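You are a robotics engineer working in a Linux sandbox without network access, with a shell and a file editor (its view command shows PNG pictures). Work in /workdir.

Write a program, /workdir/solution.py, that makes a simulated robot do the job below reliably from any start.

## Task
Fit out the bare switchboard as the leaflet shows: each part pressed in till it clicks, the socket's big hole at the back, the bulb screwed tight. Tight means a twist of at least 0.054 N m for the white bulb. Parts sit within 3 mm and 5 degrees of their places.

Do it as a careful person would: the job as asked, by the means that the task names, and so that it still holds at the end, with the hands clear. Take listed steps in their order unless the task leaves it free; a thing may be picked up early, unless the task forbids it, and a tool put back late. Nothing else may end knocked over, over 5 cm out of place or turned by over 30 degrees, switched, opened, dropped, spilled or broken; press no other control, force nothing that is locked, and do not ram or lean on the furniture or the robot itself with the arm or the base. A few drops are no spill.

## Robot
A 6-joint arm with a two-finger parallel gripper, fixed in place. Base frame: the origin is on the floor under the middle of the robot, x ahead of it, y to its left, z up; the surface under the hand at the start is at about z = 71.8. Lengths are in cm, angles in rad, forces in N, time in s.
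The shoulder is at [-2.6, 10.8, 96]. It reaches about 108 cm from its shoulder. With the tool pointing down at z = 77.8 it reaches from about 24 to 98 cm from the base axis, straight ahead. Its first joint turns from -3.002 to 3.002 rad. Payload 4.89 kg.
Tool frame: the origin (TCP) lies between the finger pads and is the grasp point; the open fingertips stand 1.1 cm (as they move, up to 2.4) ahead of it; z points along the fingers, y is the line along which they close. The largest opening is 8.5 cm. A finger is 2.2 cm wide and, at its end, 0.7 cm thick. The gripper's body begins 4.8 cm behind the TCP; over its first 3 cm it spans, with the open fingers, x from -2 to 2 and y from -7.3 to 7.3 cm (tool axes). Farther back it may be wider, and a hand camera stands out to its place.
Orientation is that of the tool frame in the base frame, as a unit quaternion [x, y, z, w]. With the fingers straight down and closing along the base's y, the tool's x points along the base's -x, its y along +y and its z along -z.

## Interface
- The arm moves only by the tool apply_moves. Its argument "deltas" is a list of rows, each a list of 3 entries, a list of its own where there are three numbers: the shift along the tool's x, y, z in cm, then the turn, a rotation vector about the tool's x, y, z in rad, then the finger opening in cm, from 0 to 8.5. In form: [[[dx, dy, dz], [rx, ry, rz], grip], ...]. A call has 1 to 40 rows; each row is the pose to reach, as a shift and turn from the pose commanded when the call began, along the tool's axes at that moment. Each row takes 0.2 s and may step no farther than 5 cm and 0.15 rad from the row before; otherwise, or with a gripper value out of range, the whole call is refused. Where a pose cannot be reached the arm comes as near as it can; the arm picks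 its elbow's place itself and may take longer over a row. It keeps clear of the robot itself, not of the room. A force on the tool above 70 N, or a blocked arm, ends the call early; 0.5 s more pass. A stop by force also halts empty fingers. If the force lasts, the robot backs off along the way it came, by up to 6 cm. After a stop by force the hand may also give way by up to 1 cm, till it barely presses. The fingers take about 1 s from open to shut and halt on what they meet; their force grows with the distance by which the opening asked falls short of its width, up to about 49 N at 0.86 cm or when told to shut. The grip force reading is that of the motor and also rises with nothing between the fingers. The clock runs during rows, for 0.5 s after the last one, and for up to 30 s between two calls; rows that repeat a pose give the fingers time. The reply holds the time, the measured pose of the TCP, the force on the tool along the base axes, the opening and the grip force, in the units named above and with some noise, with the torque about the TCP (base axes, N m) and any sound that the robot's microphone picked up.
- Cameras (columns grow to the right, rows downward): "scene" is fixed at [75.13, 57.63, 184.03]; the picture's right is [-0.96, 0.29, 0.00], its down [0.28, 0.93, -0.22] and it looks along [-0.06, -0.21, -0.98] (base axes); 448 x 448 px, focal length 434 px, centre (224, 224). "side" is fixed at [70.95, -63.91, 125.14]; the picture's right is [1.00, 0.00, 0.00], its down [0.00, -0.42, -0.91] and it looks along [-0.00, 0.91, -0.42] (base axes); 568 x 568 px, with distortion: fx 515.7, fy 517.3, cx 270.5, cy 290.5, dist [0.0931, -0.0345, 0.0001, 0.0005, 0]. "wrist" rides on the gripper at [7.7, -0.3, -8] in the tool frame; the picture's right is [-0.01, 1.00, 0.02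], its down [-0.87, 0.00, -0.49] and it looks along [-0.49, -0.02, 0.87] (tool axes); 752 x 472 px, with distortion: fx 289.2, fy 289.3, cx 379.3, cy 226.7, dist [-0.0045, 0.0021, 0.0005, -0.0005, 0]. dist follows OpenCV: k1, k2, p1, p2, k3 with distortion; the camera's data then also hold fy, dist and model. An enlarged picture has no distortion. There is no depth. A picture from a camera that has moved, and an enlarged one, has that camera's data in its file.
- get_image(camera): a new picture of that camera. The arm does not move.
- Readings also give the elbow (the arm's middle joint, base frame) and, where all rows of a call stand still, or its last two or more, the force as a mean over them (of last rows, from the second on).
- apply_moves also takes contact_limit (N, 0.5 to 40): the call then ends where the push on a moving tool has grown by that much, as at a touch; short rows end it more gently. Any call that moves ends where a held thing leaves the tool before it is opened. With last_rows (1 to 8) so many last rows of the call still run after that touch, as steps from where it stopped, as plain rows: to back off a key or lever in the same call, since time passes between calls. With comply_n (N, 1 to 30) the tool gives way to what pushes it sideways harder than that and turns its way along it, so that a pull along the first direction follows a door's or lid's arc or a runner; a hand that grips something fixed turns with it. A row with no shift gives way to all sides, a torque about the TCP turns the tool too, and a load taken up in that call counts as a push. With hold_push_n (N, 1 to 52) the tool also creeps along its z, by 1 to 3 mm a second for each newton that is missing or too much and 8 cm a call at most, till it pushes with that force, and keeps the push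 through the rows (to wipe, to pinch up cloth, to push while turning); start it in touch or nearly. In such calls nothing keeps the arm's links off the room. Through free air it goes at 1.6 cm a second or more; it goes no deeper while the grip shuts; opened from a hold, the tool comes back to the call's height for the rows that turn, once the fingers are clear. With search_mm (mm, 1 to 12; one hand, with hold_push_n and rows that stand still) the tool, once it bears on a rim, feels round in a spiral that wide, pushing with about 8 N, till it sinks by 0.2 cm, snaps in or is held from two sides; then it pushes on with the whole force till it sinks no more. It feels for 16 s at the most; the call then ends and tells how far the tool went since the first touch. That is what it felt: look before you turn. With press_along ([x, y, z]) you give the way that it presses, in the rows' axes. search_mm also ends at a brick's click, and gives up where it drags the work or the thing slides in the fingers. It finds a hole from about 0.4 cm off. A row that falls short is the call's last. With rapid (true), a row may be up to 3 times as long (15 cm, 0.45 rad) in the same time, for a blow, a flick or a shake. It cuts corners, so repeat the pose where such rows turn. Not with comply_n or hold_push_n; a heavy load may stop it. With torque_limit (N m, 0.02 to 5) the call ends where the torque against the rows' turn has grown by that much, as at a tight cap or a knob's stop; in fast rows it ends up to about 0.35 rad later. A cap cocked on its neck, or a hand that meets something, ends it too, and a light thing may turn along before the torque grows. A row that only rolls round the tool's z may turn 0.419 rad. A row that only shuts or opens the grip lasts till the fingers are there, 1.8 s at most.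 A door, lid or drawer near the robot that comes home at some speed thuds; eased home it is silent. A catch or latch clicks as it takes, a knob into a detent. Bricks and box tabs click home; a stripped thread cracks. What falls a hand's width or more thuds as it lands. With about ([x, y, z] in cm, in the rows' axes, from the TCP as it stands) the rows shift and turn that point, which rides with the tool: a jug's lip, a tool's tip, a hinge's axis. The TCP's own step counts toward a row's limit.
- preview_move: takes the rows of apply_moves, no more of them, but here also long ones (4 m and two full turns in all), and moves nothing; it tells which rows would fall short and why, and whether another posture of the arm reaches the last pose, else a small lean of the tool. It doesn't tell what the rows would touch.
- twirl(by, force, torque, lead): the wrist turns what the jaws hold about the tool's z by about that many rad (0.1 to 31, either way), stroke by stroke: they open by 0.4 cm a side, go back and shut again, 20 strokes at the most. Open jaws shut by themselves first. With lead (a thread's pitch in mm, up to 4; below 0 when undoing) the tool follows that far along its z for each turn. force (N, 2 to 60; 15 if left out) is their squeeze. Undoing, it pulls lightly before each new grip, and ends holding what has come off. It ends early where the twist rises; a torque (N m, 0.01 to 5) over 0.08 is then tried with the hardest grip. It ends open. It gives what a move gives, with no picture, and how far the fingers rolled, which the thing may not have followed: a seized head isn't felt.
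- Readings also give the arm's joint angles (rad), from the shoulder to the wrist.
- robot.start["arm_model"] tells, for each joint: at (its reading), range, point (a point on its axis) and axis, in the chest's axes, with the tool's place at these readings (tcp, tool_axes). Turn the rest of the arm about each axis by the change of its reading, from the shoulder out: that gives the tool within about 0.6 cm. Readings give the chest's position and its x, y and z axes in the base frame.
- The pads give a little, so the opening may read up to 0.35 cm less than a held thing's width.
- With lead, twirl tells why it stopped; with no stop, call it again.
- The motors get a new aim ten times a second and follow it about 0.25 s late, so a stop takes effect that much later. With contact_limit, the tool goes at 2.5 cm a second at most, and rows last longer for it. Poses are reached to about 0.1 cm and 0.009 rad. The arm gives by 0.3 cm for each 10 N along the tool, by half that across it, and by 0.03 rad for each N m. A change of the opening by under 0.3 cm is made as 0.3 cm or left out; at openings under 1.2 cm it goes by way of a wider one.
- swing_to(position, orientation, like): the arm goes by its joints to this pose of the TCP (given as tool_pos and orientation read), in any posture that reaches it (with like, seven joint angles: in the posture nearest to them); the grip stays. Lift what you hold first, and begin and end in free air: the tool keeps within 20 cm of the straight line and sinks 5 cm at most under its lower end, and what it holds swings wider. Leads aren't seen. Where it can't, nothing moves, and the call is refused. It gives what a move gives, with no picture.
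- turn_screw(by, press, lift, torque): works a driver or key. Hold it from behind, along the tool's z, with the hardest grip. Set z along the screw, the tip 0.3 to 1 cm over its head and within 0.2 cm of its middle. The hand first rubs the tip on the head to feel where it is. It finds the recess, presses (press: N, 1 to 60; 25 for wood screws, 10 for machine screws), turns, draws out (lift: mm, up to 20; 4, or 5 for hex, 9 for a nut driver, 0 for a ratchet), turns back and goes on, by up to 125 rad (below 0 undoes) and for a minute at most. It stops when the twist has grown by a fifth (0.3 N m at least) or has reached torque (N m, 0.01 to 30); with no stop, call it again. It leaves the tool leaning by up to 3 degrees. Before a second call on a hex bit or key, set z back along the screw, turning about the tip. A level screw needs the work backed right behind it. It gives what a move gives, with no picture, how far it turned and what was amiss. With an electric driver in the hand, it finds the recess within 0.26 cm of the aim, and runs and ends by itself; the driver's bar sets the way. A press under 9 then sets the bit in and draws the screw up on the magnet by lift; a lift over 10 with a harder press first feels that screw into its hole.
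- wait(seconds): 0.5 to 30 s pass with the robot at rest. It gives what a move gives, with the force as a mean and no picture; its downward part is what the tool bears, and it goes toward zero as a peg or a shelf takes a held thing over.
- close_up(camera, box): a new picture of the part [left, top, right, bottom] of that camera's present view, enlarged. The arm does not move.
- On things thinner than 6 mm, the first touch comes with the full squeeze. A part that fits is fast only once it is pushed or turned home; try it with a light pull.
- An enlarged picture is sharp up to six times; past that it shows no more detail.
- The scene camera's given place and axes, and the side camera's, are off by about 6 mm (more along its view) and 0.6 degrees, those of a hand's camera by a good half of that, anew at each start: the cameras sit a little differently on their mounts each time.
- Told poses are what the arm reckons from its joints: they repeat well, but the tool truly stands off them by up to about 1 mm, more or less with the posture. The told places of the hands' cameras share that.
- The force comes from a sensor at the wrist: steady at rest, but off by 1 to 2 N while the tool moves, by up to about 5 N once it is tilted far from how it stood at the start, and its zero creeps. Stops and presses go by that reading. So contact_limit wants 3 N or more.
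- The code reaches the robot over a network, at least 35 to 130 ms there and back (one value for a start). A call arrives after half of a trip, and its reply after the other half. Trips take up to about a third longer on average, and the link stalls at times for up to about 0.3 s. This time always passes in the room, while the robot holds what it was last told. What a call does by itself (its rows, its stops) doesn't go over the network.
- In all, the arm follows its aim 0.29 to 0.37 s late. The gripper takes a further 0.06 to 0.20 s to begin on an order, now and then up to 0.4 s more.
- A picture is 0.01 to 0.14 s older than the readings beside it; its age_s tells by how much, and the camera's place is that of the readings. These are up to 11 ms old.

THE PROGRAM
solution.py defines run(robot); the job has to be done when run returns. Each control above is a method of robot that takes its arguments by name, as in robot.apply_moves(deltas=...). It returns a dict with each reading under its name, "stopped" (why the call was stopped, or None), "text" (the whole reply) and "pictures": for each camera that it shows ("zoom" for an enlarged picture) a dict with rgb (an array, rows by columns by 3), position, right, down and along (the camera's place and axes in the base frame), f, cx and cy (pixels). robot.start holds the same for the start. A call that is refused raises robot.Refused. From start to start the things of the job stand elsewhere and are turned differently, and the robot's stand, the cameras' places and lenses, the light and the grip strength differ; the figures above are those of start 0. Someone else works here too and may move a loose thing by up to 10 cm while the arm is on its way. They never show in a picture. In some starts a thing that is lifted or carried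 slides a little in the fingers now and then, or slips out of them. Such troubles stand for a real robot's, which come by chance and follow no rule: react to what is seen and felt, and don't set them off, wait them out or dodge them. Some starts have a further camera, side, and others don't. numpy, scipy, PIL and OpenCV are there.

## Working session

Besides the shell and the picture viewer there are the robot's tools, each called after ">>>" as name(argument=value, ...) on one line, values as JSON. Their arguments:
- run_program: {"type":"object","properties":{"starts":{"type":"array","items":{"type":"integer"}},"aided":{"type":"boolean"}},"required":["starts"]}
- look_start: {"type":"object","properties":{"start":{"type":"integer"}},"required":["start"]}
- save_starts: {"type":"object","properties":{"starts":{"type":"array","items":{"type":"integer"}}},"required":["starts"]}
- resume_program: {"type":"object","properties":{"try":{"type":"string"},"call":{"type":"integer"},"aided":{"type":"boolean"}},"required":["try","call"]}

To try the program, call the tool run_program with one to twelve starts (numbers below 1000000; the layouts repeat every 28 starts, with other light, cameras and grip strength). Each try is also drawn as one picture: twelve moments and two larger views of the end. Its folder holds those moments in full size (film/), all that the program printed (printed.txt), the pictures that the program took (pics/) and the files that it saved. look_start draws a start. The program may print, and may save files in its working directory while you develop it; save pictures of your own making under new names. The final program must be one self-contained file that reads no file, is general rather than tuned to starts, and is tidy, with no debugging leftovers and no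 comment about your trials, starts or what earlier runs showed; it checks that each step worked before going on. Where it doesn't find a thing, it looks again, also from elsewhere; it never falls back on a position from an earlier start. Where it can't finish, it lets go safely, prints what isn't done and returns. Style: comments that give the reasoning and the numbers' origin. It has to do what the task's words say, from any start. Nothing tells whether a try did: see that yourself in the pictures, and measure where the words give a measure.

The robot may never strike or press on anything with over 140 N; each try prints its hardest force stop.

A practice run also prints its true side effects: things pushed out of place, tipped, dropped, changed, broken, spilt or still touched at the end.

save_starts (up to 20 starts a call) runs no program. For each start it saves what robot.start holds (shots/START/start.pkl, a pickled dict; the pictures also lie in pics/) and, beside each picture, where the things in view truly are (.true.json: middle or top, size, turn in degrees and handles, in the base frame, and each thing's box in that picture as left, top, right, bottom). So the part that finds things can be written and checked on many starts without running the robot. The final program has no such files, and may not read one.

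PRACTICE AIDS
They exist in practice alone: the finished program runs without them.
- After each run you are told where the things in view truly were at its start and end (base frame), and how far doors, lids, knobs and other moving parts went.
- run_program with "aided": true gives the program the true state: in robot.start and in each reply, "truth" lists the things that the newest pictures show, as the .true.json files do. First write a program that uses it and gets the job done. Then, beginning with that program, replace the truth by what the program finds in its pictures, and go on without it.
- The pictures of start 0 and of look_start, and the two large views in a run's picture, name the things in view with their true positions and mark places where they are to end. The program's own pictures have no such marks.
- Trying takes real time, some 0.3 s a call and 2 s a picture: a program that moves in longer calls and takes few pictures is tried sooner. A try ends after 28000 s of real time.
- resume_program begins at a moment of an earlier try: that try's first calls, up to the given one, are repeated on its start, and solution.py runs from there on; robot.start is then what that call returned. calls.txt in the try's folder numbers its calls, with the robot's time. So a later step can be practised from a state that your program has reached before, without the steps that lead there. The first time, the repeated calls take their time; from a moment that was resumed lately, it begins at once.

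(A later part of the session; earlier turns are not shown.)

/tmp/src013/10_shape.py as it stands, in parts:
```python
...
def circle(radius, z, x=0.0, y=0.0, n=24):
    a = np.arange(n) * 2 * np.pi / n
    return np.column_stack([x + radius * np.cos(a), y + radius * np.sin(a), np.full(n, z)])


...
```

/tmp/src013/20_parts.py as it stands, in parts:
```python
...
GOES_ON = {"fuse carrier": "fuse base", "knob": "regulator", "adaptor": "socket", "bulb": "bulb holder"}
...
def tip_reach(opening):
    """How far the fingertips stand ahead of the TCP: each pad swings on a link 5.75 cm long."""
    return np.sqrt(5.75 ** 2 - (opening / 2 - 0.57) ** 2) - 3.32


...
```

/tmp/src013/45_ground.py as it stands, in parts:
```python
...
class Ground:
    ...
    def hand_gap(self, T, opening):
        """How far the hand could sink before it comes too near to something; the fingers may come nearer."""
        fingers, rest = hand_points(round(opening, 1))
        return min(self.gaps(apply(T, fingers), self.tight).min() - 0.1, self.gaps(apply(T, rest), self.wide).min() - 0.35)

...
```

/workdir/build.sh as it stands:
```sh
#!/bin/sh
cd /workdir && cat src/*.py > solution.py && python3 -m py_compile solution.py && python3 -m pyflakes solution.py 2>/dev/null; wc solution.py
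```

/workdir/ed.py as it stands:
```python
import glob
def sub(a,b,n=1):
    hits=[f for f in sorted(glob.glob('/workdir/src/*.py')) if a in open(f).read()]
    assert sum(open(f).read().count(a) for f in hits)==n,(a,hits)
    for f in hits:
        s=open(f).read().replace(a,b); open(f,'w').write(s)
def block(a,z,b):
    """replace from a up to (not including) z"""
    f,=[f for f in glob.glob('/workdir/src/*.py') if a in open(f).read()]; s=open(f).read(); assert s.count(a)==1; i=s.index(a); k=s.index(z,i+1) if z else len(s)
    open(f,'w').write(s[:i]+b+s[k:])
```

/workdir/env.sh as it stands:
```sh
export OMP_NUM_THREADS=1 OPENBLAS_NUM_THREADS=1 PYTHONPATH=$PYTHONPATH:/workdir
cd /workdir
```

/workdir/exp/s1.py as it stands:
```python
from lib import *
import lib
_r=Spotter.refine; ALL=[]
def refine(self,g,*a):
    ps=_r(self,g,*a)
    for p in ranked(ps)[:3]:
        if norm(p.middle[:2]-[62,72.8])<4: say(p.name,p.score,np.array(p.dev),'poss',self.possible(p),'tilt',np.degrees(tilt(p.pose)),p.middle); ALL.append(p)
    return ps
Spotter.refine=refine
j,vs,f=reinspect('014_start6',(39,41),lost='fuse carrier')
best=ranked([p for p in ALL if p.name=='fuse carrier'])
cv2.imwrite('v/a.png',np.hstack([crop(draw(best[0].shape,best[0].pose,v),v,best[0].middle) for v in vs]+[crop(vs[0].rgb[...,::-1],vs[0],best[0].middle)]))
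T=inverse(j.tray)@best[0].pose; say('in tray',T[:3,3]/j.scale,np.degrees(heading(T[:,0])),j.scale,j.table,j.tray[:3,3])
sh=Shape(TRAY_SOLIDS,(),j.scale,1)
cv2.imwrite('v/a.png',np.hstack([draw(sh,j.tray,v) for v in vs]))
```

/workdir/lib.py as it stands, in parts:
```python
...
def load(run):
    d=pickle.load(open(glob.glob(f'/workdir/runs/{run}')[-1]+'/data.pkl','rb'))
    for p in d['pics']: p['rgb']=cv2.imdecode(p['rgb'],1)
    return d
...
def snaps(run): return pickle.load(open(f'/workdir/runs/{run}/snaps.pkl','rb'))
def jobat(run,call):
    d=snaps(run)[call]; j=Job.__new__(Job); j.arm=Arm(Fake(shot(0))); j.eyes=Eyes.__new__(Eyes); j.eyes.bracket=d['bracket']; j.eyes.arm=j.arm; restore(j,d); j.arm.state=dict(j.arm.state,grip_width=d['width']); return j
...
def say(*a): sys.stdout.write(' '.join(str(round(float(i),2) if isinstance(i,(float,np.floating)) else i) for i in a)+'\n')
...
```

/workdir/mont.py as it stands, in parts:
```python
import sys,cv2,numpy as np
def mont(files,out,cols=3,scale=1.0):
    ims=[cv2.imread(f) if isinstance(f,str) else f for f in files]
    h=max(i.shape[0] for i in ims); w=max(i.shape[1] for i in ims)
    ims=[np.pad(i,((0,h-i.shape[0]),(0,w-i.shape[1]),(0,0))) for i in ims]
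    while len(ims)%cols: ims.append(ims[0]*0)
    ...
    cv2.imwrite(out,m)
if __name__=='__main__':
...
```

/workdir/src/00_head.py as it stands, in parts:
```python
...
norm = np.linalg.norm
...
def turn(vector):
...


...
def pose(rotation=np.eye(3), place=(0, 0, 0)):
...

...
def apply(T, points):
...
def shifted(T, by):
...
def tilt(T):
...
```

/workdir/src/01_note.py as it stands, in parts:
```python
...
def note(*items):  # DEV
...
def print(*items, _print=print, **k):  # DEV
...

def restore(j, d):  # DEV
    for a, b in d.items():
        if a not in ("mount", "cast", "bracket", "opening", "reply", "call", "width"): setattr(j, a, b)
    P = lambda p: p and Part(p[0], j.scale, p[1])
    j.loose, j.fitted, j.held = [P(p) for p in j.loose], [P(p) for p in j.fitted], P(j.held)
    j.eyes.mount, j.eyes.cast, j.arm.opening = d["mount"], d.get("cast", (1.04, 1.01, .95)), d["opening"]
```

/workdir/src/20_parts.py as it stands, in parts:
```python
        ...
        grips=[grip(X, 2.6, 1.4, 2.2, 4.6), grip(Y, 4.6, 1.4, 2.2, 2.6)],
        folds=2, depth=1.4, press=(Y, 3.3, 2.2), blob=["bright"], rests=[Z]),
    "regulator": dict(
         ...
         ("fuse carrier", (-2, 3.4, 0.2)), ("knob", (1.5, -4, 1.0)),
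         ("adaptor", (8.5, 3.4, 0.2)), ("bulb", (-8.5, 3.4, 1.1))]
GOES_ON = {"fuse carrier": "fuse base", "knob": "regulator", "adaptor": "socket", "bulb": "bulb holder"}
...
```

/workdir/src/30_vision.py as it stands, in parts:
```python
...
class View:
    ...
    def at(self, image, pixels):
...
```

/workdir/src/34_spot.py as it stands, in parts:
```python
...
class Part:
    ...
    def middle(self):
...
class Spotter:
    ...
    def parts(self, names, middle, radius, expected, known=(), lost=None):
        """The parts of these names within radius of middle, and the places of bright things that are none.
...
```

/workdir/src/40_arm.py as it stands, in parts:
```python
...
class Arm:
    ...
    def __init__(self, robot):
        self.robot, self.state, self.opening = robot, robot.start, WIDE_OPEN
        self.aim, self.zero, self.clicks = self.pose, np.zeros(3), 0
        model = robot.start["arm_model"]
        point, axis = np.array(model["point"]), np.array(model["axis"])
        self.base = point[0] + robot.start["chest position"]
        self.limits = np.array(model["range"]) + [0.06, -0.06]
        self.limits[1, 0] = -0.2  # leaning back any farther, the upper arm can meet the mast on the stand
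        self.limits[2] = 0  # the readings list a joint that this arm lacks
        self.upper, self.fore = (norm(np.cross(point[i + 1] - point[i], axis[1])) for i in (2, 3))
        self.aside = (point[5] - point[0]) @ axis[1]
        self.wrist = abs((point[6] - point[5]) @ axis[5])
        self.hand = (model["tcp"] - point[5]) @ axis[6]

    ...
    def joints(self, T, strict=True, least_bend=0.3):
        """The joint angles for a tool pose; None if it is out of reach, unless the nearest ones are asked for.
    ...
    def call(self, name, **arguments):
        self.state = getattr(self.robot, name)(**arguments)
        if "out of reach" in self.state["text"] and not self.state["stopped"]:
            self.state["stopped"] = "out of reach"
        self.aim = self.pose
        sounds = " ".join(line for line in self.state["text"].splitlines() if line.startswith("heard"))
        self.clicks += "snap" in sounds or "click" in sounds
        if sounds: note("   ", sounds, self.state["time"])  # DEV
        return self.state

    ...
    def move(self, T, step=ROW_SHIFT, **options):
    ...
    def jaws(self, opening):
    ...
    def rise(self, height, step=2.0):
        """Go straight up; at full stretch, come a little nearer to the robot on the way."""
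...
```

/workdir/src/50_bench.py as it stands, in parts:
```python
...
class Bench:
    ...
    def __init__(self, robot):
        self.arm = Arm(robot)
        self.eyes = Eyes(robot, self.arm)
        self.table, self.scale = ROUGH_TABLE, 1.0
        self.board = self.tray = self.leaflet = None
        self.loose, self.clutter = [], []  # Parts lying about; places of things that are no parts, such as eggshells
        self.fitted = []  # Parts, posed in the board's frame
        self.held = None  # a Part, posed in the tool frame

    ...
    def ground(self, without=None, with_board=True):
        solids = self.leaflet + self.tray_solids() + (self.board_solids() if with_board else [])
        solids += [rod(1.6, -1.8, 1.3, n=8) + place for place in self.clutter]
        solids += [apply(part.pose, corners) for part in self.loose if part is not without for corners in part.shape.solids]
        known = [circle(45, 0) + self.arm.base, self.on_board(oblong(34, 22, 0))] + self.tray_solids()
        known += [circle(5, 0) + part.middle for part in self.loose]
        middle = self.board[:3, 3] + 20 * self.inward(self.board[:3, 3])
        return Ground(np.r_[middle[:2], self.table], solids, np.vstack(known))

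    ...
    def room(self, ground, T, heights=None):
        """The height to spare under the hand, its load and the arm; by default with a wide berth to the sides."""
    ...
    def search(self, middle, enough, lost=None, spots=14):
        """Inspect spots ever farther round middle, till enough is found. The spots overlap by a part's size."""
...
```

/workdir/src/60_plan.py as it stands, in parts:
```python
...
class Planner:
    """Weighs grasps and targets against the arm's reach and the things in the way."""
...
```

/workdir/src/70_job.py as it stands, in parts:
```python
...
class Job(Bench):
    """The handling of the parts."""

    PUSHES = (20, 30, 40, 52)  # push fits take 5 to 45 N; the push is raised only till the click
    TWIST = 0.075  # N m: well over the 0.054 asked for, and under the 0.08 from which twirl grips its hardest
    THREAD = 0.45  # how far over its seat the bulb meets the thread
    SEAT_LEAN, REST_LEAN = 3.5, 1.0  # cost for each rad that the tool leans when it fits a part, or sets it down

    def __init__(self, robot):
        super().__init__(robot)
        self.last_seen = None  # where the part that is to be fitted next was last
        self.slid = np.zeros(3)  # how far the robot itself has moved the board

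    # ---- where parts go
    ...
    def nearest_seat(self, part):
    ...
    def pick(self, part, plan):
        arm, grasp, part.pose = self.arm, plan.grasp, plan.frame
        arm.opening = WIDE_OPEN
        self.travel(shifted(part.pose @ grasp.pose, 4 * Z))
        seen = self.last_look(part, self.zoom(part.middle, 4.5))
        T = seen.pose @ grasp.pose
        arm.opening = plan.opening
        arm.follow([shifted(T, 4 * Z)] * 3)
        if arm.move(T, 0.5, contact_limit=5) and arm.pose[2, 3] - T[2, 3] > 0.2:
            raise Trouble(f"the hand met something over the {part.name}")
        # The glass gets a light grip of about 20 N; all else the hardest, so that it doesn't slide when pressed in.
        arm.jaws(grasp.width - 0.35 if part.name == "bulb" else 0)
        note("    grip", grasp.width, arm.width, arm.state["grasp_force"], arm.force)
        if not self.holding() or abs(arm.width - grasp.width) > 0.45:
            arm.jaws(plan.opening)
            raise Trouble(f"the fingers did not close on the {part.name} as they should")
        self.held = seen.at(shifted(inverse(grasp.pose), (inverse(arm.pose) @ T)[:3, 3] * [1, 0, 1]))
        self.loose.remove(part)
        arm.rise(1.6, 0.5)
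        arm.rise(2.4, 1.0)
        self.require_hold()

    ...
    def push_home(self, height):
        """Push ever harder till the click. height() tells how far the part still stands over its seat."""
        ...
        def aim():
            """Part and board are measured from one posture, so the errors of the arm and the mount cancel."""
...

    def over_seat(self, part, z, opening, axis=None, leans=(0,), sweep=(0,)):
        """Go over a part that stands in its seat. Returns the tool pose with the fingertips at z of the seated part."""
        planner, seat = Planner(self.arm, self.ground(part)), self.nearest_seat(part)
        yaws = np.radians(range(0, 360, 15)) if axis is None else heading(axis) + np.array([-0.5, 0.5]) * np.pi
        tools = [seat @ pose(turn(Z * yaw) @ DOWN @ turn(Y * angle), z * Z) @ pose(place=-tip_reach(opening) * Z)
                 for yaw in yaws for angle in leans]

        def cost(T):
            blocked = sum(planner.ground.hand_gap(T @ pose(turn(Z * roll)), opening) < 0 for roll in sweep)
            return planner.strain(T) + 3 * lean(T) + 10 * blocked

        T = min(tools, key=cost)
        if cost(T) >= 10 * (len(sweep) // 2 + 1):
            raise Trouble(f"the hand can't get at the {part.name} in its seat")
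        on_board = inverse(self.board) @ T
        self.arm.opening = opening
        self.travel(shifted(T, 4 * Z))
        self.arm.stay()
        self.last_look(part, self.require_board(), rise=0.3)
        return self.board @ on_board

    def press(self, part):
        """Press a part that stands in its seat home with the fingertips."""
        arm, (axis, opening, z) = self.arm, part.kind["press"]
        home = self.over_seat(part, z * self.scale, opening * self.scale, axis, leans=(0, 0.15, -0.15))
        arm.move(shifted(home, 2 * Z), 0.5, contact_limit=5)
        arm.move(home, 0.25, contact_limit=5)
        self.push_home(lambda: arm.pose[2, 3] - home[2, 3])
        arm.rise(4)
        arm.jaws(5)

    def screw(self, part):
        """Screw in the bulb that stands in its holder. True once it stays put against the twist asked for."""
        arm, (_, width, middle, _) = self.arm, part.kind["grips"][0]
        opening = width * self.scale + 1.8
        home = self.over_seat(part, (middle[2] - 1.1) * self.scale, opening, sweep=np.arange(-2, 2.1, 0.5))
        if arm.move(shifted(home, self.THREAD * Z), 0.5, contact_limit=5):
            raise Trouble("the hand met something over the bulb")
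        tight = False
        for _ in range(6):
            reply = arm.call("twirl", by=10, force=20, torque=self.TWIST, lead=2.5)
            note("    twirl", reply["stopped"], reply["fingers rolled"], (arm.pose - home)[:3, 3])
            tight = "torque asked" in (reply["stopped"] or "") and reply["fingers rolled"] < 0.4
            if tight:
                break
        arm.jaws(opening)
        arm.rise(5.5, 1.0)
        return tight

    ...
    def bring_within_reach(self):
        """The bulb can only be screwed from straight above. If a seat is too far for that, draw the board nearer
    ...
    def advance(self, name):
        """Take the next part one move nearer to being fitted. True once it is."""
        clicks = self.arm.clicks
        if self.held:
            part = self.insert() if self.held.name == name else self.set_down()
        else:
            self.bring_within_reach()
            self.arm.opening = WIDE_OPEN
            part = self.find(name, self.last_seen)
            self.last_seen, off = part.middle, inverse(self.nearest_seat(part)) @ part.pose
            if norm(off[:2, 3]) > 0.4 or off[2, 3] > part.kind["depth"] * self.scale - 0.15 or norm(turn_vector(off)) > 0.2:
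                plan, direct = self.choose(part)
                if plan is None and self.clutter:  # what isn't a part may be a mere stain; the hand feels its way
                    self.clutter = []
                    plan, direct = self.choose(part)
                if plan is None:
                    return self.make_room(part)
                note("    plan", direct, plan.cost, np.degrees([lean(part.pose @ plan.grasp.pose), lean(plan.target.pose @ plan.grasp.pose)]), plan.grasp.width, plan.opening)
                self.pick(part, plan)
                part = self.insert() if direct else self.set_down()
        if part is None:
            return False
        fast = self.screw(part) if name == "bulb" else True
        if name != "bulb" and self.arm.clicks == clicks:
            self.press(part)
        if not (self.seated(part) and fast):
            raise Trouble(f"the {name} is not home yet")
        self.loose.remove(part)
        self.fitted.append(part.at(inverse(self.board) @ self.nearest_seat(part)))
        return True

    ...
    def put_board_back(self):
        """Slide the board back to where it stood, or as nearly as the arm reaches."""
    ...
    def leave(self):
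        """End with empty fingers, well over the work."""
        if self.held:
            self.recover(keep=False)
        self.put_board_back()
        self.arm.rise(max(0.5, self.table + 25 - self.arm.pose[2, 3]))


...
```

View /workdir/v/a.png

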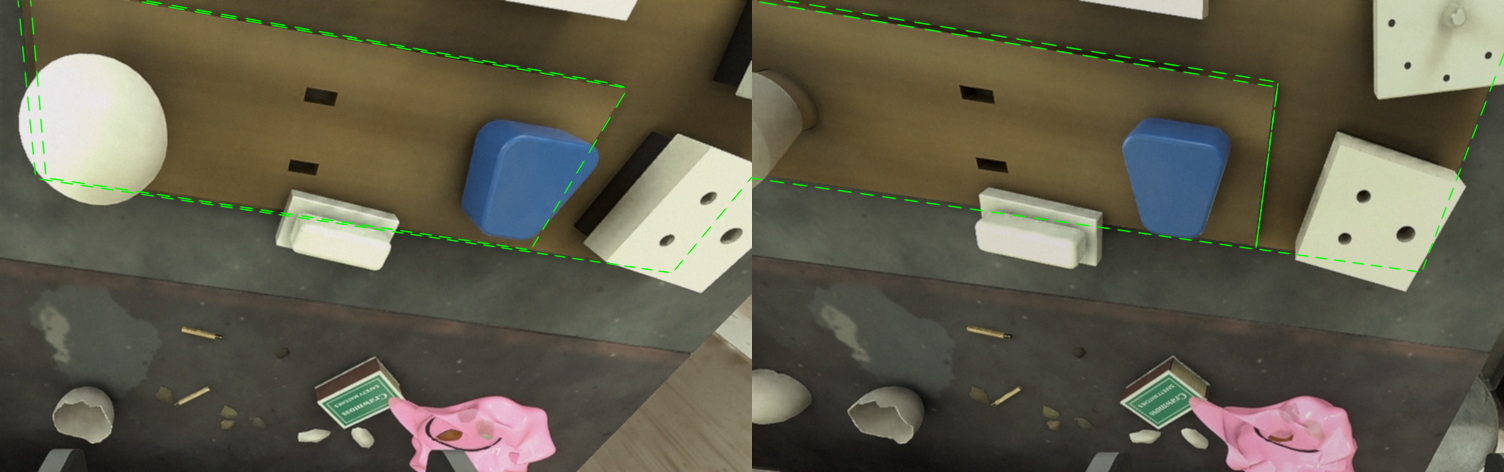

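```bash
cd /workdir && . ./env.sh && python3 - <<'E'
from ed import *
block('''        plugged = tilt(part.pose) < 0.7''','''    def refine(''','''        sunk, floating = (levels.min(1) - corners[:, 2]).max(), (corners[:, 2] - levels.max(1)).min()
        foot = part.kind["depth"] * self.scale * (tilt(part.pose) < 0.7)  # it may be in a hole, or hang over an edge
        plugged = foot and norm((self.sockets - part.pose[:3, 3])[:, :2], axis=1).min() < 0.8 + 4 * tilt(part.pose)
        return (np.interp(sunk, (0.3, 0.7), (1, 1 if plugged else 0.85)) * np.interp(sunk - foot, (0.3, 0.7), (1, 0.7))
                * np.interp(floating, (0.3, 0.8), (1, 0.85)))

''')
E
python3 exp/s1.py | head -2; python3 - <<'E'
import cv2,numpy as np
ims=[cv2.imread(f'/workdir/runs/014_start{s}/film.png') for s in (0,10)]
print(ims[0].shape)
cv2.imwrite('/workdir/v/a.png',np.vstack([im[-int(im.shape[0]*.42):] for im in ims]))
E
```

```text
fuse carrier 0.67 [0.79 1.  ] poss 0.85 tilt 0.0 [61.91 72.79 74.67]
fuse carrier 0.67 [0.79 1.  ] poss 0.85 tilt 0.0 [61.91 72.78 74.66]
(1000, 1280, 3)
```

View /workdir/v/a.png

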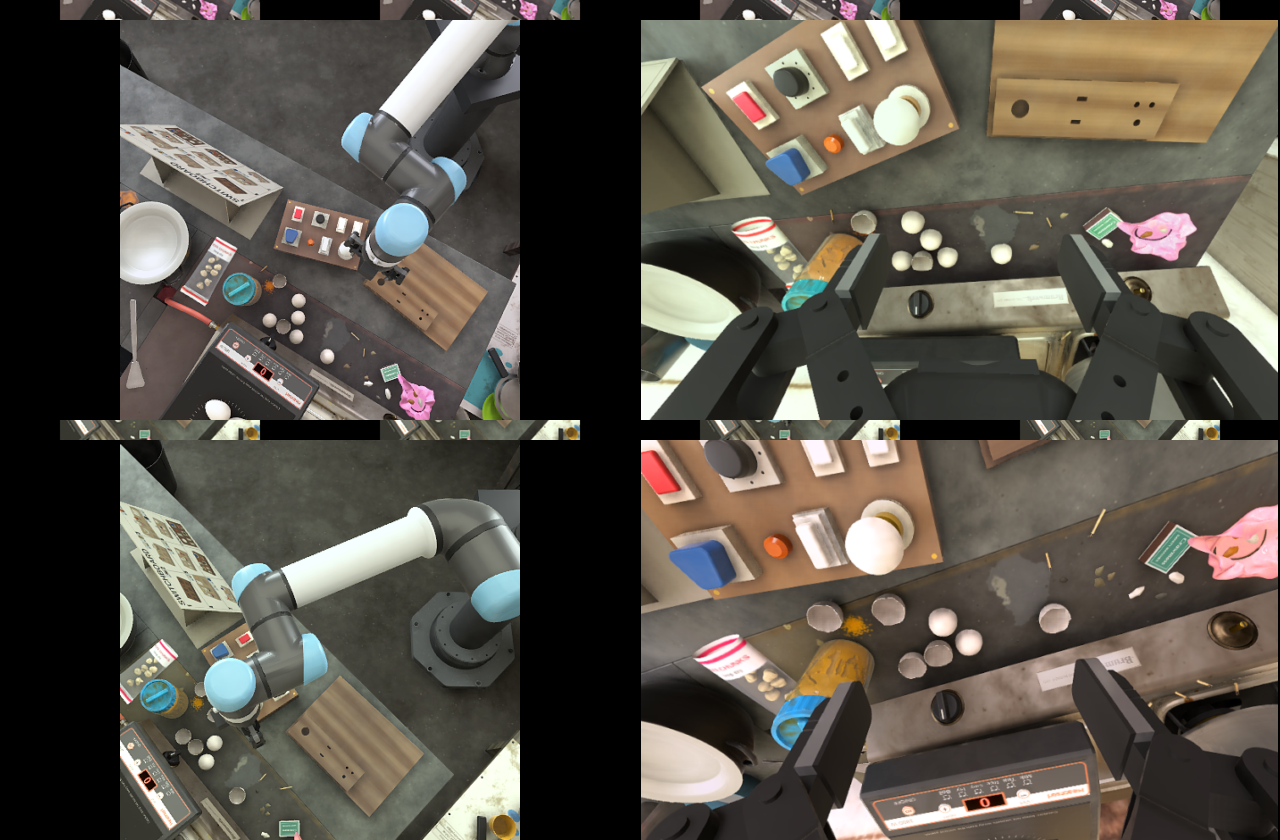

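```bash
cd /workdir && . ./env.sh && cat > audit.py <<'E'
import glob,re,sys,numpy as np
for r in sorted(glob.glob(f'/workdir/runs/{sys.argv[1]}_*'),key=lambda r:int(r.split('start')[1])):
    L=open(r+'/log.txt').read().splitlines(); parts=[]; other=[]
    for l in L:
        if ' == ' in l: parts.append(dict(n=' '.join(l.split()[2:-2]),snap=0,F=0,off=None,search=0,sc=0))
        if not parts: continue
        p=parts[-1]
        if 'heard' in l:
            p['snap']+='snap' in l
            if l.split()[2:-1]!=['snap']: other.append(l.split()[0]+':'+' '.join(l.split()[2:-1]))
        m=re.search(r'  push (\d+)',l)
        if m: p['F']=int(m.group(1))
        p['search']+=' search ' in l
        m=re.search(r'seated (\S+) \[(.*?)\] \[(.*?)\]',l)
        if m: p['off']=np.array(m.group(2).split(),float); p['sc']=float(m.group(1))
    tw=[re.search(r'(\S+) \[',l).group(1)+('T' if 'torque asked' in l else '?') for l in L if 'twirl' in l]
    offs=[p['off'] for p in parts if p['off'] is not None]
    print(r.split('/')[-1],'snaps',''.join(str(p['snap']) for p in parts),'F',max([0]+[p['F'] for p in parts]),'search',''.join(str(p['search']) for p in parts),'off',np.abs(offs).max(0) if offs else '','minsc',min([1]+[p['sc'] for p in parts]),'twirl',tw,other,'cpu',L[-1].split()[-1])
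E
python3 audit.py 014; grep -B9 -A8 "did not close" runs/014_start7/log.txt | sed 's/  */ /g' | cut -c1-130; echo;  grep -B9 -A12 "bulb has slipped" runs/014_start10/log.txt | sed 's/  */ /g' | cut -c1-130; echo; grep -B7 -A8 "no clear way" runs/014_start26/log.txt | sed 's/  */ /g' | cut -c1-130; echo; grep -B6 -A10 "has slipped" runs/014_start8/log.txt | sed 's/  */ /g' | cut -c1-150
```

```text
014_start0 snaps 111111111110 F 40 search 001001000000 off [0.02 0.03 0.11] minsc 0.6 twirl ['9.21T', '0.02T'] [] cpu 51.56
014_start2 snaps 111111111110 F 30 search 000010001000 off [0.02 0.03 0.12] minsc 0.82 twirl ['7.75T', '0.02T'] [] cpu 71.79
014_start5 snaps 111111111110 F 40 search 000000000000 off [0.02 0.03 0.08] minsc 0.74 twirl ['7.91T', '0.02T'] [] cpu 58.3
014_start6 snaps 111111110 F 40 search 001100010 off [0.03 0.02 0.11] minsc 0 twirl [] [] cpu 365.58
014_start7 snaps 111111111110 F 52 search 000000000000 off [0.03 0.04 0.19] minsc 0.84 twirl ['9.2T', '0.02T'] ['249:pop'] cpu 66.28
014_start8 snaps 111111111110 F 40 search 000000000010 off [0.03 0.03 0.1 ] minsc 0.75 twirl ['7.52T', '0.02T'] [] cpu 98.61
014_start9 snaps 111111111110 F 40 search 000000000000 off [0.03 0.03 0.13] minsc 0.6 twirl ['10.0?', '0.31T'] [] cpu 66.13
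014_start10 snaps 111111111110 F 40 search 000100001000 off [0.01 0.02 0.11] minsc 0.81 twirl ['8.92T', '0.0T'] [] cpu 89.61
014_start11 snaps 111111111110 F 40 search 000000001000 off [0.04 0.02 0.11] minsc 0.83 twirl ['7.89T', '0.0T'] [] cpu 82.23
014_start12 snaps 111111111110 F 40 search 000100000010 off [0.04 0.02 0.12] minsc 0.8 twirl ['10.0?', '0.51T', '0.02T'] [] cpu 79.48
014_start23 snaps 111111111110 F 30 search 000000000000 off [0.02 0.04 0.09] minsc 0.85 twirl ['9.34T', '0.02T'] [] cpu 93.19
014_start26 snaps 111111111110 F 40 search 000000100000 off [0.04 0.04 0.09] minsc 0.75 twirl ['9.27T', '0.02T'] [] cpu 117.05
129 heard: snap 222.7
129 push 20 0.04 [-3.48 -0.69 11.58] None
138 board 0.8 [-0.03 0.01 0. ]
138 seated 0.98 [-0.01 -0.03 0.02] [-0. 0. 0.]
138 == pilot lamp 232.9 28.14
142 seen [('pilot lamp', 0.9, 89)] 0
142 plan False 5.1 [23.76 66. ] 2.21 2.96
144 last look 0.96 [0.01 0.03 0. ]
147 grip 2.21 0.0 40.7 [0.55 0.41 0.19]
148 !! Trying again: the fingers did not close on the pilot lamp as they should.
152 board 0.9 [-0.02 -0.01 0. ]
156 seen [('pilot lamp', 0.9, 89)] 0
160 seen [('pilot lamp', 0.9, 90), ('red switch', 0.91, 0)] 0
160 plan False 4.71 [24.09 66. ] 2.21 3.41
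162 last look 0.97 [ 0.05 0. -0. ]
165 grip 2.21 2.19 51.2 [ 0.45 -1.11 0.1 ]
168 held 0.97 0.97 [ 0. -0.03 0. ] [0. 0. 0.]
170 held 0.93 0.93 [ 0. -0. -0.] [0. 0. 0.]

523 board 0.82 [-0.02 0.04 0.01]
523 seated 0.95 [0. 0. 0.03] [-0. -0. -0.]
523 == bulb 808.1 80.52
527 seen [('bulb', 0.9, 76)] 5
527 plan True 2.31 [140.67 66. ] 4.32 5.52
529 last look 0.95 [0.01 0.01 0. ]
532 stop: stopped in row 2: the held thing left the tool; the commanded pose is now the measured one
532 grip 4.32 4.17 4.7 [ 0.37 -0.45 0.13]
533 stop: stopped in row 4: the held thing left the tool; the commanded pose is now the measured one
534 !! Trying again: the bulb has slipped out of the fingers.
538 board 0.94 [ 0. -0.01 -0. ]
538 !! Looking for the bulb.
540 board 0.94 [ 0. 0.01 -0. ]
544 seen [('bulb', 0.85, 75)] 7
548 seen [('bulb', 0.87, 76)] 7
548 plan True 2.23 [141.63 66. ] 4.32 5.52
550 last look 0.94 [ 0.02 0.01 -0. ]
553 grip 4.32 4.33 17.4 [0. 0.21 1.09]
556 held 0.92 0.92 [0. 0.02 0.01] [-0. 0. -0.]
558 held 0.85 0.85 [ 0. -0. 0.01] [-0. 0. 0.]
559 board 0.84 [ 0. -0.04 -0. ]
562 stop: stopped in row 10: the force on the tool changed by as much as was asked; the commanded pose now lies on the r

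306 board 0.97 [-0.01 -0. -0. ]
310 seen [('adaptor', 0.82, 0), ('regulator', 0.81, 0)] 11
314 seen [('regulator', 0.83, 0)] 11
314 plan True 1.56 [6. 6.] 4.27 5.47
316 last look 0.91 [ 0.07 0.02 -0. ]
319 grip 4.27 4.24 60.8 [-0.01 0.24 1.45]
322 held 0.81 0.81 [-0.03 -0.02 -0. ] [-0. 0.1 0.1]
322 !! Trying again: no clear way there.
327 board 0.97 [-0.01 0.01 -0. ]
328 held 0.16 0.88 [-0.03 -0.01 0.64] [-0. -0.4 0.1]
330 held 0.93 0.93 [-0.01 -0. 0. ] [-0. -0. 0.1]
331 board 0.91 [ 0.03 -0.04 0.01]
334 stop: stopped in row 4: the force on the tool changed by as much as was asked; the commanded pose now lies on the ro
334 touch 1.31 [-0.06 -0.11] 5.67
335 light push 1.3
336 stop: stopped in row 5: it sank and bears again, or is held from two sides; the commanded pose is now the measured o

40 == bulb holder 74.5 21.08
44 seen [('bulb holder', 0.93, 0)] 2
44 plan True 0.01 [0.25 0. ] 2.93 4.13
46 last look 0.9 [-0.01 -0.01 0. ]
49 grip 2.93 2.88 60.6 [ 0.18 -0.64 1.93]
51 stop: stopped in row 1: the held thing left the tool; the commanded pose is now the measured one
51 !! Trying again: the bulb holder has slipped out of the fingers.
55 board 0.9 [-0.02 0.01 -0. ]
55 !! Looking for the bulb holder.
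57 board 0.9 [ 0.01 0. -0. ]
61 seen [('adaptor', 0.93, 0), ('socket', 0.89, 0), ('fuse carrier', 0.84, 111), ('regulator', 0.87, 0), ('bulb holder', 0.86, 0)] 5
65 seen [('adaptor', 0.94, 0), ('socket', 0.92, 0), ('regulator', 0.91, 0), ('bulb holder', 0.93, 0)] 6
65 plan True 0.0 [0. 0.] 2.93 4.13
67 last look 0.91 [ 0.01 -0.02 0. ]
70 grip 2.93 2.88 60.3 [-0.23 -0.28 1.29]
73 held 0.82 0.82 [-0.01 0.03 0. ] [ 0. -0. 0.]
76 held 0.92 0.92 [-0. 0. -0.] [-0. -0. 0.]
```

```bash
cd /workdir && . ./env.sh && grep -B9 -A5 "pop" runs/014_start7/log.txt | sed 's/  */ /g' | cut -c1-140; python3 - <<'E'
from lib import *
import collections
D=collections.defaultdict(list)
for r in sorted(glob.glob('runs/014_*')):
    for l in open(r+'/log.txt'):
        if ' == ' in l: n=' '.join(l.split()[2:-2])
        m=re.search(r'seated (\S+) \[(.*?)\]',l)
        if m: D[n].append((float(m.group(2).split()[2]),float(m.group(1))))
for n,v in D.items(): v=np.array(v); say(n,np.percentile(v[:,0],[0,50,100]),v[:,1].min())
S=snaps('014_start7')
for c in range(243,252): say(c,S[c]['call'][1].get('hold_push_n'),S[c]['reply']['tool_pos'],S[c]['reply']['contact_force'],S[c]['reply']['grip_width'])
S=snaps('014_start10')
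for c in range(529,535): say(c,S[c]['reply']['tool_pos'],S[c]['reply']['contact_force'],S[c]['reply']['grip_width'],S[c]['opening'],S[c]['reply']['grasp_force'],S[c]['reply']['time'])
for c in (529,550): say([ (p[0],apply(p[1],[0,0,4.99*S[c]['scale']])) for p in S[c]['loose']])
for c in range(551,555): say(c,S[c]['reply']['tool_pos'],S[c]['reply']['contact_force'],S[c]['reply']['grip_width'],S[c]['opening'],S[c]['reply']['grasp_force'],S[c]['reply']['time'])
j=jobat('014_start26',322); j.arm.state=snaps('014_start26')[321]['reply']; j.arm.aim=j.arm.pose; g=j.ground()
say(j.arm.aim[:3,3],j.arm.joints(j.arm.aim),[round(float(j.room(g,shifted(j.arm.aim,Z*h),g.tight)),1) for h in (0,2,4,8)],[round(float(j.room(g,shifted(j.arm.aim,Z*h))),1) for h in (0,2,4,8)],[j.arm.joints(shifted(j.arm.aim,Z*h),least_bend=.15) is not None for h in (0,2,4,8)])
E
```

```text
232 touch 0.4 [ 0.02 -0.01] 0.09
241 board 0.81 [-0.02 -0.01 0. ]
241 last look 0.78 [-0.09 -0.01 -0.16]
243 stop: stopped in row 8: the force on the tool changed by as much as was asked; the commanded pose now lies on the ro
244 push 20 0.28 [-2.96 -1.88 19.65] None
245 push 30 0.26 [-4.65 -3.6 29.96] None
246 heard: snap 408.1
246 push 40 0.15 [-4.64 -1.64 38.75] None
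249 stop: stopped in row 3: the held thing left the tool; the commanded pose is now the measured one
249 heard: pop 411.8
254 board 0.84 [-0.01 0.03 -0. ]
254 seated 0.94 [-0.03 0.02 0.16] [ 0. -0. 0.]
254 == white switch 419.2 40.88
258 seen [('white switch', 0.91, 0)] 0
258 plan True 1.04 [0.25 0. ] 2.73 3.93
bulb holder [-0.04  0.03  0.11] 0.87
socket [-0.06  0.04  0.07] 0.84
fuse base [-0.02  0.03  0.08] 0.76
pilot lamp [-0.02  0.03  0.1 ] 0.78
white switch [0.01 0.09 0.16] 0.82
regulator [-0.02  0.04  0.09] 0.81
red switch [0.   0.07 0.11] 0.75
fuse carrier [0.03 0.08 0.12] 0.6
knob [-0.09  0.01  0.03] 0.86
adaptor [-0.03  0.02  0.07] 0.82
bulb [0.03 0.07 0.19] 0.87
243 None [70.99, 49.36, 79.99] [0.3, 0.7, 0.6] 3.48
244 20 [71.04, 49.38, 79.99] [-2.0, -0.5, 20.7] 3.24
245 30 [71.04, 49.39, 79.97] [-4.8, -2.2, 31.1] 3.27
246 40 [71.03, 49.38, 79.86] [-4.0, -0.1, 40.0] 3.27
247 None [70.98, 49.35, 79.88] [1.9, 2.5, 10.6] 3.21
248 None [70.98, 49.35, 79.89] [2.8, 2.8, 1.4] 3.15
249 None [70.83, 49.27, 82.79] [0.2, -0.5, -0.6] 3.48
250 None [70.83, 49.27, 82.82] [0.3, -0.3, -0.6] 4.95
251 None [76.9, 45.39, 87.3] [0.1, 0.1, 0.0] 8.52Traceback (most recent call last):
  File "<stdin>", line 13, in <module>
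KeyError: 'tool_pos'
```

```bash
cd /workdir && . ./env.sh && cat > exp/d1.py <<'E'
from lib import *
S=snaps('014_start10')
for c in [*range(530,535),*range(551,555)]: say(c,S[c]['reply']['tool_pos'],S[c]['reply']['contact_force'],S[c]['reply']['grip_width'],S[c]['opening'],S[c]['reply']['grasp_force'],S[c]['reply']['time'])
for c in (529,550): say([ (p[0],apply(p[1],[0,0,4.99*S[c]['scale']])) for p in S[c]['loose']],tip_reach(4.3))
j=jobat('014_start26',322); j.arm.state=snaps('014_start26')[321]['reply']; j.arm.aim=j.arm.pose; g=j.ground()
say(j.arm.aim[:3,3],j.arm.joints(j.arm.aim),[round(float(j.room(g,shifted(j.arm.aim,Z*h),g.tight)),1) for h in (0,2,4,8)],[round(float(j.room(g,shifted(j.arm.aim,Z*h))),1) for h in (0,2,4,8)],[j.arm.joints(shifted(j.arm.aim,Z*h),least_bend=.15) is not None for h in (0,2,4,8)])
for r in sorted(glob.glob('runs/014_*')):
    L=open(r+'/log.txt').read()
    if '== bulb ' in L.replace('== bulb holder',''): say(r,re.findall(r'plan.*|grip .*',L[L.rindex('== bulb '):]))
E
python3 exp/d1.py | cut -c1-220
```

```text
530 [67.38, 61.93, 79.63] [-0.4, -0.3, 1.1] 5.5 5.52 0.1 817.1
531 [67.36, 61.89, 75.61] [-0.3, -0.9, 1.2] 5.5 5.52 0.0 819.4
532 [67.36, 61.89, 75.65] [-0.2, -1.1, 1.4] 4.17 3.97 4.7 821.5
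533 [67.39, 61.93, 77.26] [0.0, -0.7, -0.1] 3.86 3.97 5.2 823.2
534 [67.38, 61.91, 79.69] [-0.2, -0.7, 0.6] 3.98 3.97 0.0 824.5
551 [67.01, 61.83, 79.64] [-0.9, -0.5, 0.9] 5.54 5.52 0.0 851.6
552 [67.0, 61.84, 75.67] [-0.2, -0.6, 1.6] 5.54 5.52 0.1 853.9
553 [66.99, 61.85, 75.66] [0.6, -0.9, 2.1] 4.33 3.97 17.4 855.6
554 [66.97, 61.84, 77.24] [0.4, -0.9, -0.1] 4.33 3.97 16.9 857.0
[('bulb', array([67.14, 61.93, 74.56]))] 2.21
[('bulb', array([66.76, 61.82, 74.56]))] 2.21
[47.72 81.81 79.53] [ 0.93  1.26  0.    0.45  1.77  1.48 -1.04] [-6.5, -4.5, -2.5, 1.5] [-8.5, -6.5, -4.5, -0.5] [True, True, True, True]
runs/014_start0 ['plan True 2.22 [134.39  60.  ] 4.16 5.36', 'grip 4.16 4.13 18.6 [-0.05  0.23  0.86]']
runs/014_start10 ['plan True 2.31 [140.67  66.  ] 4.32 5.52', 'grip 4.32 4.17 4.7 [ 0.37 -0.45  0.13]', 'plan True 2.23 [141.63  66.  ] 4.32 5.52', 'grip 4.32 4.33 17.4 [0.   0.21 1.09]']
runs/014_start11 ['plan True 2.39 [141.26  66.  ] 4.34 5.54', 'grip 4.34 4.35 16.8 [ 0.15 -0.24  0.4 ]']
runs/014_start12 ['plan True 0.95 [0. 0.] 4.34 5.54', 'grip 4.34 4.22 17.7 [-0.12  0.45  1.26]']
runs/014_start2 ['plan True 0.98 [0. 0.] 4.19 5.39', 'grip 4.19 4.12 15.3 [ 0.   -0.15  0.23]']
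runs/014_start23 ['plan False 5.55 [133.94  49.92] 4.52 5.72', 'grip 4.52 4.4 17.6 [-0.5   0.29  0.18]', 'plan True 2.34 [15.27 60.  ] 4.52 5.72', 'grip 4.52 4.48 17.8 [ 0.29 -0.41  0.37]']
runs/014_start26 ['plan True 3.73 [21.5 54. ] 4.13 5.33', 'grip 4.13 4.15 17.8 [0.18 0.14 0.08]']
runs/014_start5 ['plan True 2.27 [145.7  72. ] 4.62 5.82', 'grip 4.62 4.49 19.1 [ 0.12 -0.1   0.6 ]']
runs/014_start7 ['plan True 0.96 [0. 0.] 4.68 5.88', 'grip 4.68 4.71 18.9 [ 0.23 -0.23  1.13]']
runs/014_start8 ['plan True 0.96 [0. 0.] 4.2 5.4', 'grip 4.2 4.16 16.7 [-0.26  0.55 -0.01]']
runs/014_start9 ['plan True 0.94 [0. 0.] 4.76 5.96', 'grip 4.76 4.76 18.2 [-0.18  0.38  0.45]']
```

```bash
cd /workdir && . ./env.sh && python3 - <<'E'
from ed import *
sub('''        self.aim, self.zero, self.clicks = self.pose, np.zeros(3), 0
''','''        self.aim, self.zero, self.clicks = self.pose, np.zeros(3), 0
        self.pops = []  # where the hand was when a part was heard to come out of its catch
''')
sub('''        self.clicks += "snap" in sounds or "click" in sounds
''','''        if "snap" in sounds or "click" in sounds:
            self.clicks += 1
            self.pops = [place for place in self.pops if norm((place - self.aim[:3, 3])[:2]) > 3.5]
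        if "pop" in sounds:
            self.pops.append(self.aim[:3, 3])
''')
sub('press=(Y, 3.3, 2.2)','press=(Y, 3.6, 2.2)',2)
sub('("bulb", (-8.5, 3.4, 1.1))','("bulb", (-8.5, 3.4, 1.18))')
sub('THREAD = 0.45 ','THREAD = 0.4 ')
sub('''        self.fitted = []  # Parts, posed''','''        self.picked = []  # places where parts have lain, so nothing else stands there
        self.fitted = []  # Parts, posed''')
sub('known += [circle(5, 0) + part.middle for part in self.loose]','known += [circle(5, 0) + place for place in self.picked + [part.middle for part in self.loose]]')
sub('''        self.loose.remove(part)
        arm.rise(1.6, 0.5)''','''        self.loose.remove(part)
        self.picked.append(part.middle)
        arm.rise(1.6, 0.5)''')
sub('''    def over_seat(self, part, z, opening,''','''    def over_seat(self, part, seat, z, opening,''')
sub('planner, seat = Planner(self.arm, self.ground(part)), self.nearest_seat(part)','planner = Planner(self.arm, self.ground(part))')
sub('blocked = sum(planner.ground.hand_gap(T @ pose(turn(Z * roll)), opening) < 0 for roll in sweep)','blocked = sum(planner.ground.hand_gap(T @ pose(turn(Z * roll)), opening) < -0.2 for roll in sweep)')
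block('''    def press(self, part):''','''    def screw(''','''    def press(self, part, seat):
        """Press a part that stands in its seat home with the fingertips."""
        arm, (axis, opening, z) = self.arm, part.kind["press"]
        home = self.over_seat(part, seat, z * self.scale, opening * self.scale, axis, leans=(0, 0.15, -0.15))
        arm.move(shifted(home, 2 * Z), 0.5, contact_limit=5)
        arm.move(home, 0.25, contact_limit=5)
        self.push_home(lambda: arm.pose[2, 3] - home[2, 3])
        note("    pressed", arm.opening, arm.width)
        if opening:  # the push folds the pads inward by 2 mm each; pinching a rocker, they would pull the part out again
            arm.jaws(arm.opening + 1)
        arm.rise(1, 0.5)
        arm.rise(3)
        arm.jaws(5)

    def press_popped(self):
        """Press each part in again that was heard to come out of its catch; the topmost one takes any under it along."""
        for _ in range(3):
            if self.arm.pops:
                covered = [GOES_ON.get(part.name) for part in self.fitted] + ["bulb"]
                place = self.arm.pops.pop()
                parts = [part.at(self.board @ part.pose) for part in self.fitted if part.name not in covered]
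                for part in sorted(parts, key=lambda part: norm((part.middle - place)[:2]))[:1]:
                    self.press(part, part.pose)

''')
sub('''home = self.over_seat(part, (middle[2] - 1.1) * self.scale, opening, sweep=np.arange(-2, 2.1, 0.5))''','''z = (middle[2] - 1.1) * self.scale
        home = self.over_seat(part, self.nearest_seat(part), z, opening, sweep=np.arange(-2, 2.1, 0.5))''')
sub('''            self.press(part)
''','''            self.press(part, self.nearest_seat(part))
''')
sub('''            self.bring_within_reach()
            self.arm.opening''','''            self.press_popped()
            self.bring_within_reach()
            clicks = self.arm.clicks
            self.arm.opening''')
sub('''        self.put_board_back()
        self.arm.rise''','''        self.put_board_back()
        self.press_popped()
        self.arm.rise''')
sub('''def restore(j, d):  # DEV
''','''def restore(j, d):  # DEV
    j.picked = []
''')
E
./build.sh; sed -n '/def advance/,$p' src/70_job.py
```

```text
  2119  14066 113661 solution.py
    def advance(self, name):
        """Take the next part one move nearer to being fitted. True once it is."""
        clicks = self.arm.clicks
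        if self.held:
            part = self.insert() if self.held.name == name else self.set_down()
        else:
            self.press_popped()
            self.bring_within_reach()
            clicks = self.arm.clicks
            self.arm.opening = WIDE_OPEN
            part = self.find(name, self.last_seen)
            self.last_seen, off = part.middle, inverse(self.nearest_seat(part)) @ part.pose
            if norm(off[:2, 3]) > 0.4 or off[2, 3] > part.kind["depth"] * self.scale - 0.15 or norm(turn_vector(off)) > 0.2:
                plan, direct = self.choose(part)
                if plan is None and self.clutter:  # what isn't a part may be a mere stain; the hand feels its way
                    self.clutter = []
                    plan, direct = self.choose(part)
                if plan is None:
                    return self.make_room(part)
                note("    plan", direct, plan.cost, np.degrees([lean(part.pose @ plan.grasp.pose), lean(plan.target.pose @ plan.grasp.pose)]), plan.grasp.width, plan.opening)
                self.pick(part, plan)
                part = self.insert() if direct else self.set_down()
        if part is None:
            return False
        fast = self.screw(part) if name == "bulb" else True
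        if name != "bulb" and self.arm.clicks == clicks:
            self.press(part, self.nearest_seat(part))
        if not (self.seated(part) and fast):
            raise Trouble(f"the {name} is not home yet")
        self.loose.remove(part)
        self.fitted.append(part.at(inverse(self.board) @ self.nearest_seat(part)))
        return True

    def recover(self, keep):
        """Get clear after a mishap and take stock. A part still in the fingers is kept there or set down."""
        arm = self.arm
        arm.stay()
        if self.held and not self.holding():
            self.held, self.last_seen = None, arm.pose[:3, 3]
        if abs(arm.force[2]) > 8:
            arm.ease()
        arm.rise(max(0.5, self.table + 16 - arm.pose[2, 3]), 1.5)
        self.locate_board()
        if self.held and not keep:
            self.set_down()

    def fit_next(self):
        name, troubles = self.wanted()[0], 0
        self.last_seen = self.tray[:3, 3]
        note("==", name, self.arm.state["time"], time.process_time())
        mishap = False
        for _ in range(14):
            try:
                if mishap:
                    self.recover(keep=troubles % 3 > 0)
                mishap = False
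                if self.advance(name):
                    return
            except Lost:
                raise
            except (Trouble, self.arm.robot.Refused) as trouble:
                print(f"Trying again: {trouble}.")
                mishap, troubles = True, troubles + 1
        raise Trouble(f"the {name} could not be fitted")

    def put_board_back(self):
        """Slide the board back to where it stood, or as nearly as the arm reaches."""
        for share in (1, 1, 0.85, 0.7, 0.55):
            try:
                if norm(self.slid) > 2.5:
                    with contextlib.suppress(NoWay):
                        self.slide_board(-share * self.slid)
            except Trouble as trouble:
                print(f"Trying again: {trouble}.")
                self.recover(keep=False)

    def leave(self):
        """End with empty fingers, well over the work."""
        if self.held:
            self.recover(keep=False)
        self.put_board_back()
        self.press_popped()
        self.arm.rise(max(0.5, self.table + 25 - self.arm.pose[2, 3]))


def run(robot):
    job = Job(robot)
    try:
        job.look_round()
        job.survey()
        while job.wanted():
            job.fit_next()
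    except (Trouble, robot.Refused) as trouble:
        print(f"Giving up: {trouble}.")
    try:
        job.leave()
    except (Trouble, robot.Refused) as trouble:
        print(f"Could not tidy up: {trouble}.")
    print("Not fitted: " + ", ".join(job.wanted()) + "." if job.wanted() else "All parts are fitted, and the bulb is tight.")
```

```bash
cd /workdir && . ./env.sh && python3 - <<'E'
from ed import *
sub('''                place = self.arm.pops.pop()
''','''                place = self.arm.pops[0]
''')
sub('''                    self.press(part, part.pose)
''','''                    self.press(part, part.pose)
                self.arm.pops = [other for other in self.arm.pops if other is not place]
''')
sub('reply["fingers rolled"] < 0.4','reply["fingers rolled"] < 0.15')
E
./build.sh; python3 -c "
import pickle; d=pickle.load(open('shots/5/start.pkl','rb')); print(list(d), d['text'][:100])"
```

```text
  2120  14078 113748 solution.py
['stopped', 'text', 'time', 'tool_pos', 'orientation', 'contact_force', 'ft_torque', 'grip_width', 'grasp_force', 'joint angles', 'elbow', 'chest position', 'chest axes', 'pictures', 'arm_model'] time: 0.0
tool_pos: [48.24, 42.9, 103.22]
orientation: [0.0, 1.0, 0.0, 0.0]
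contact_force: [0.0, 0.0
```

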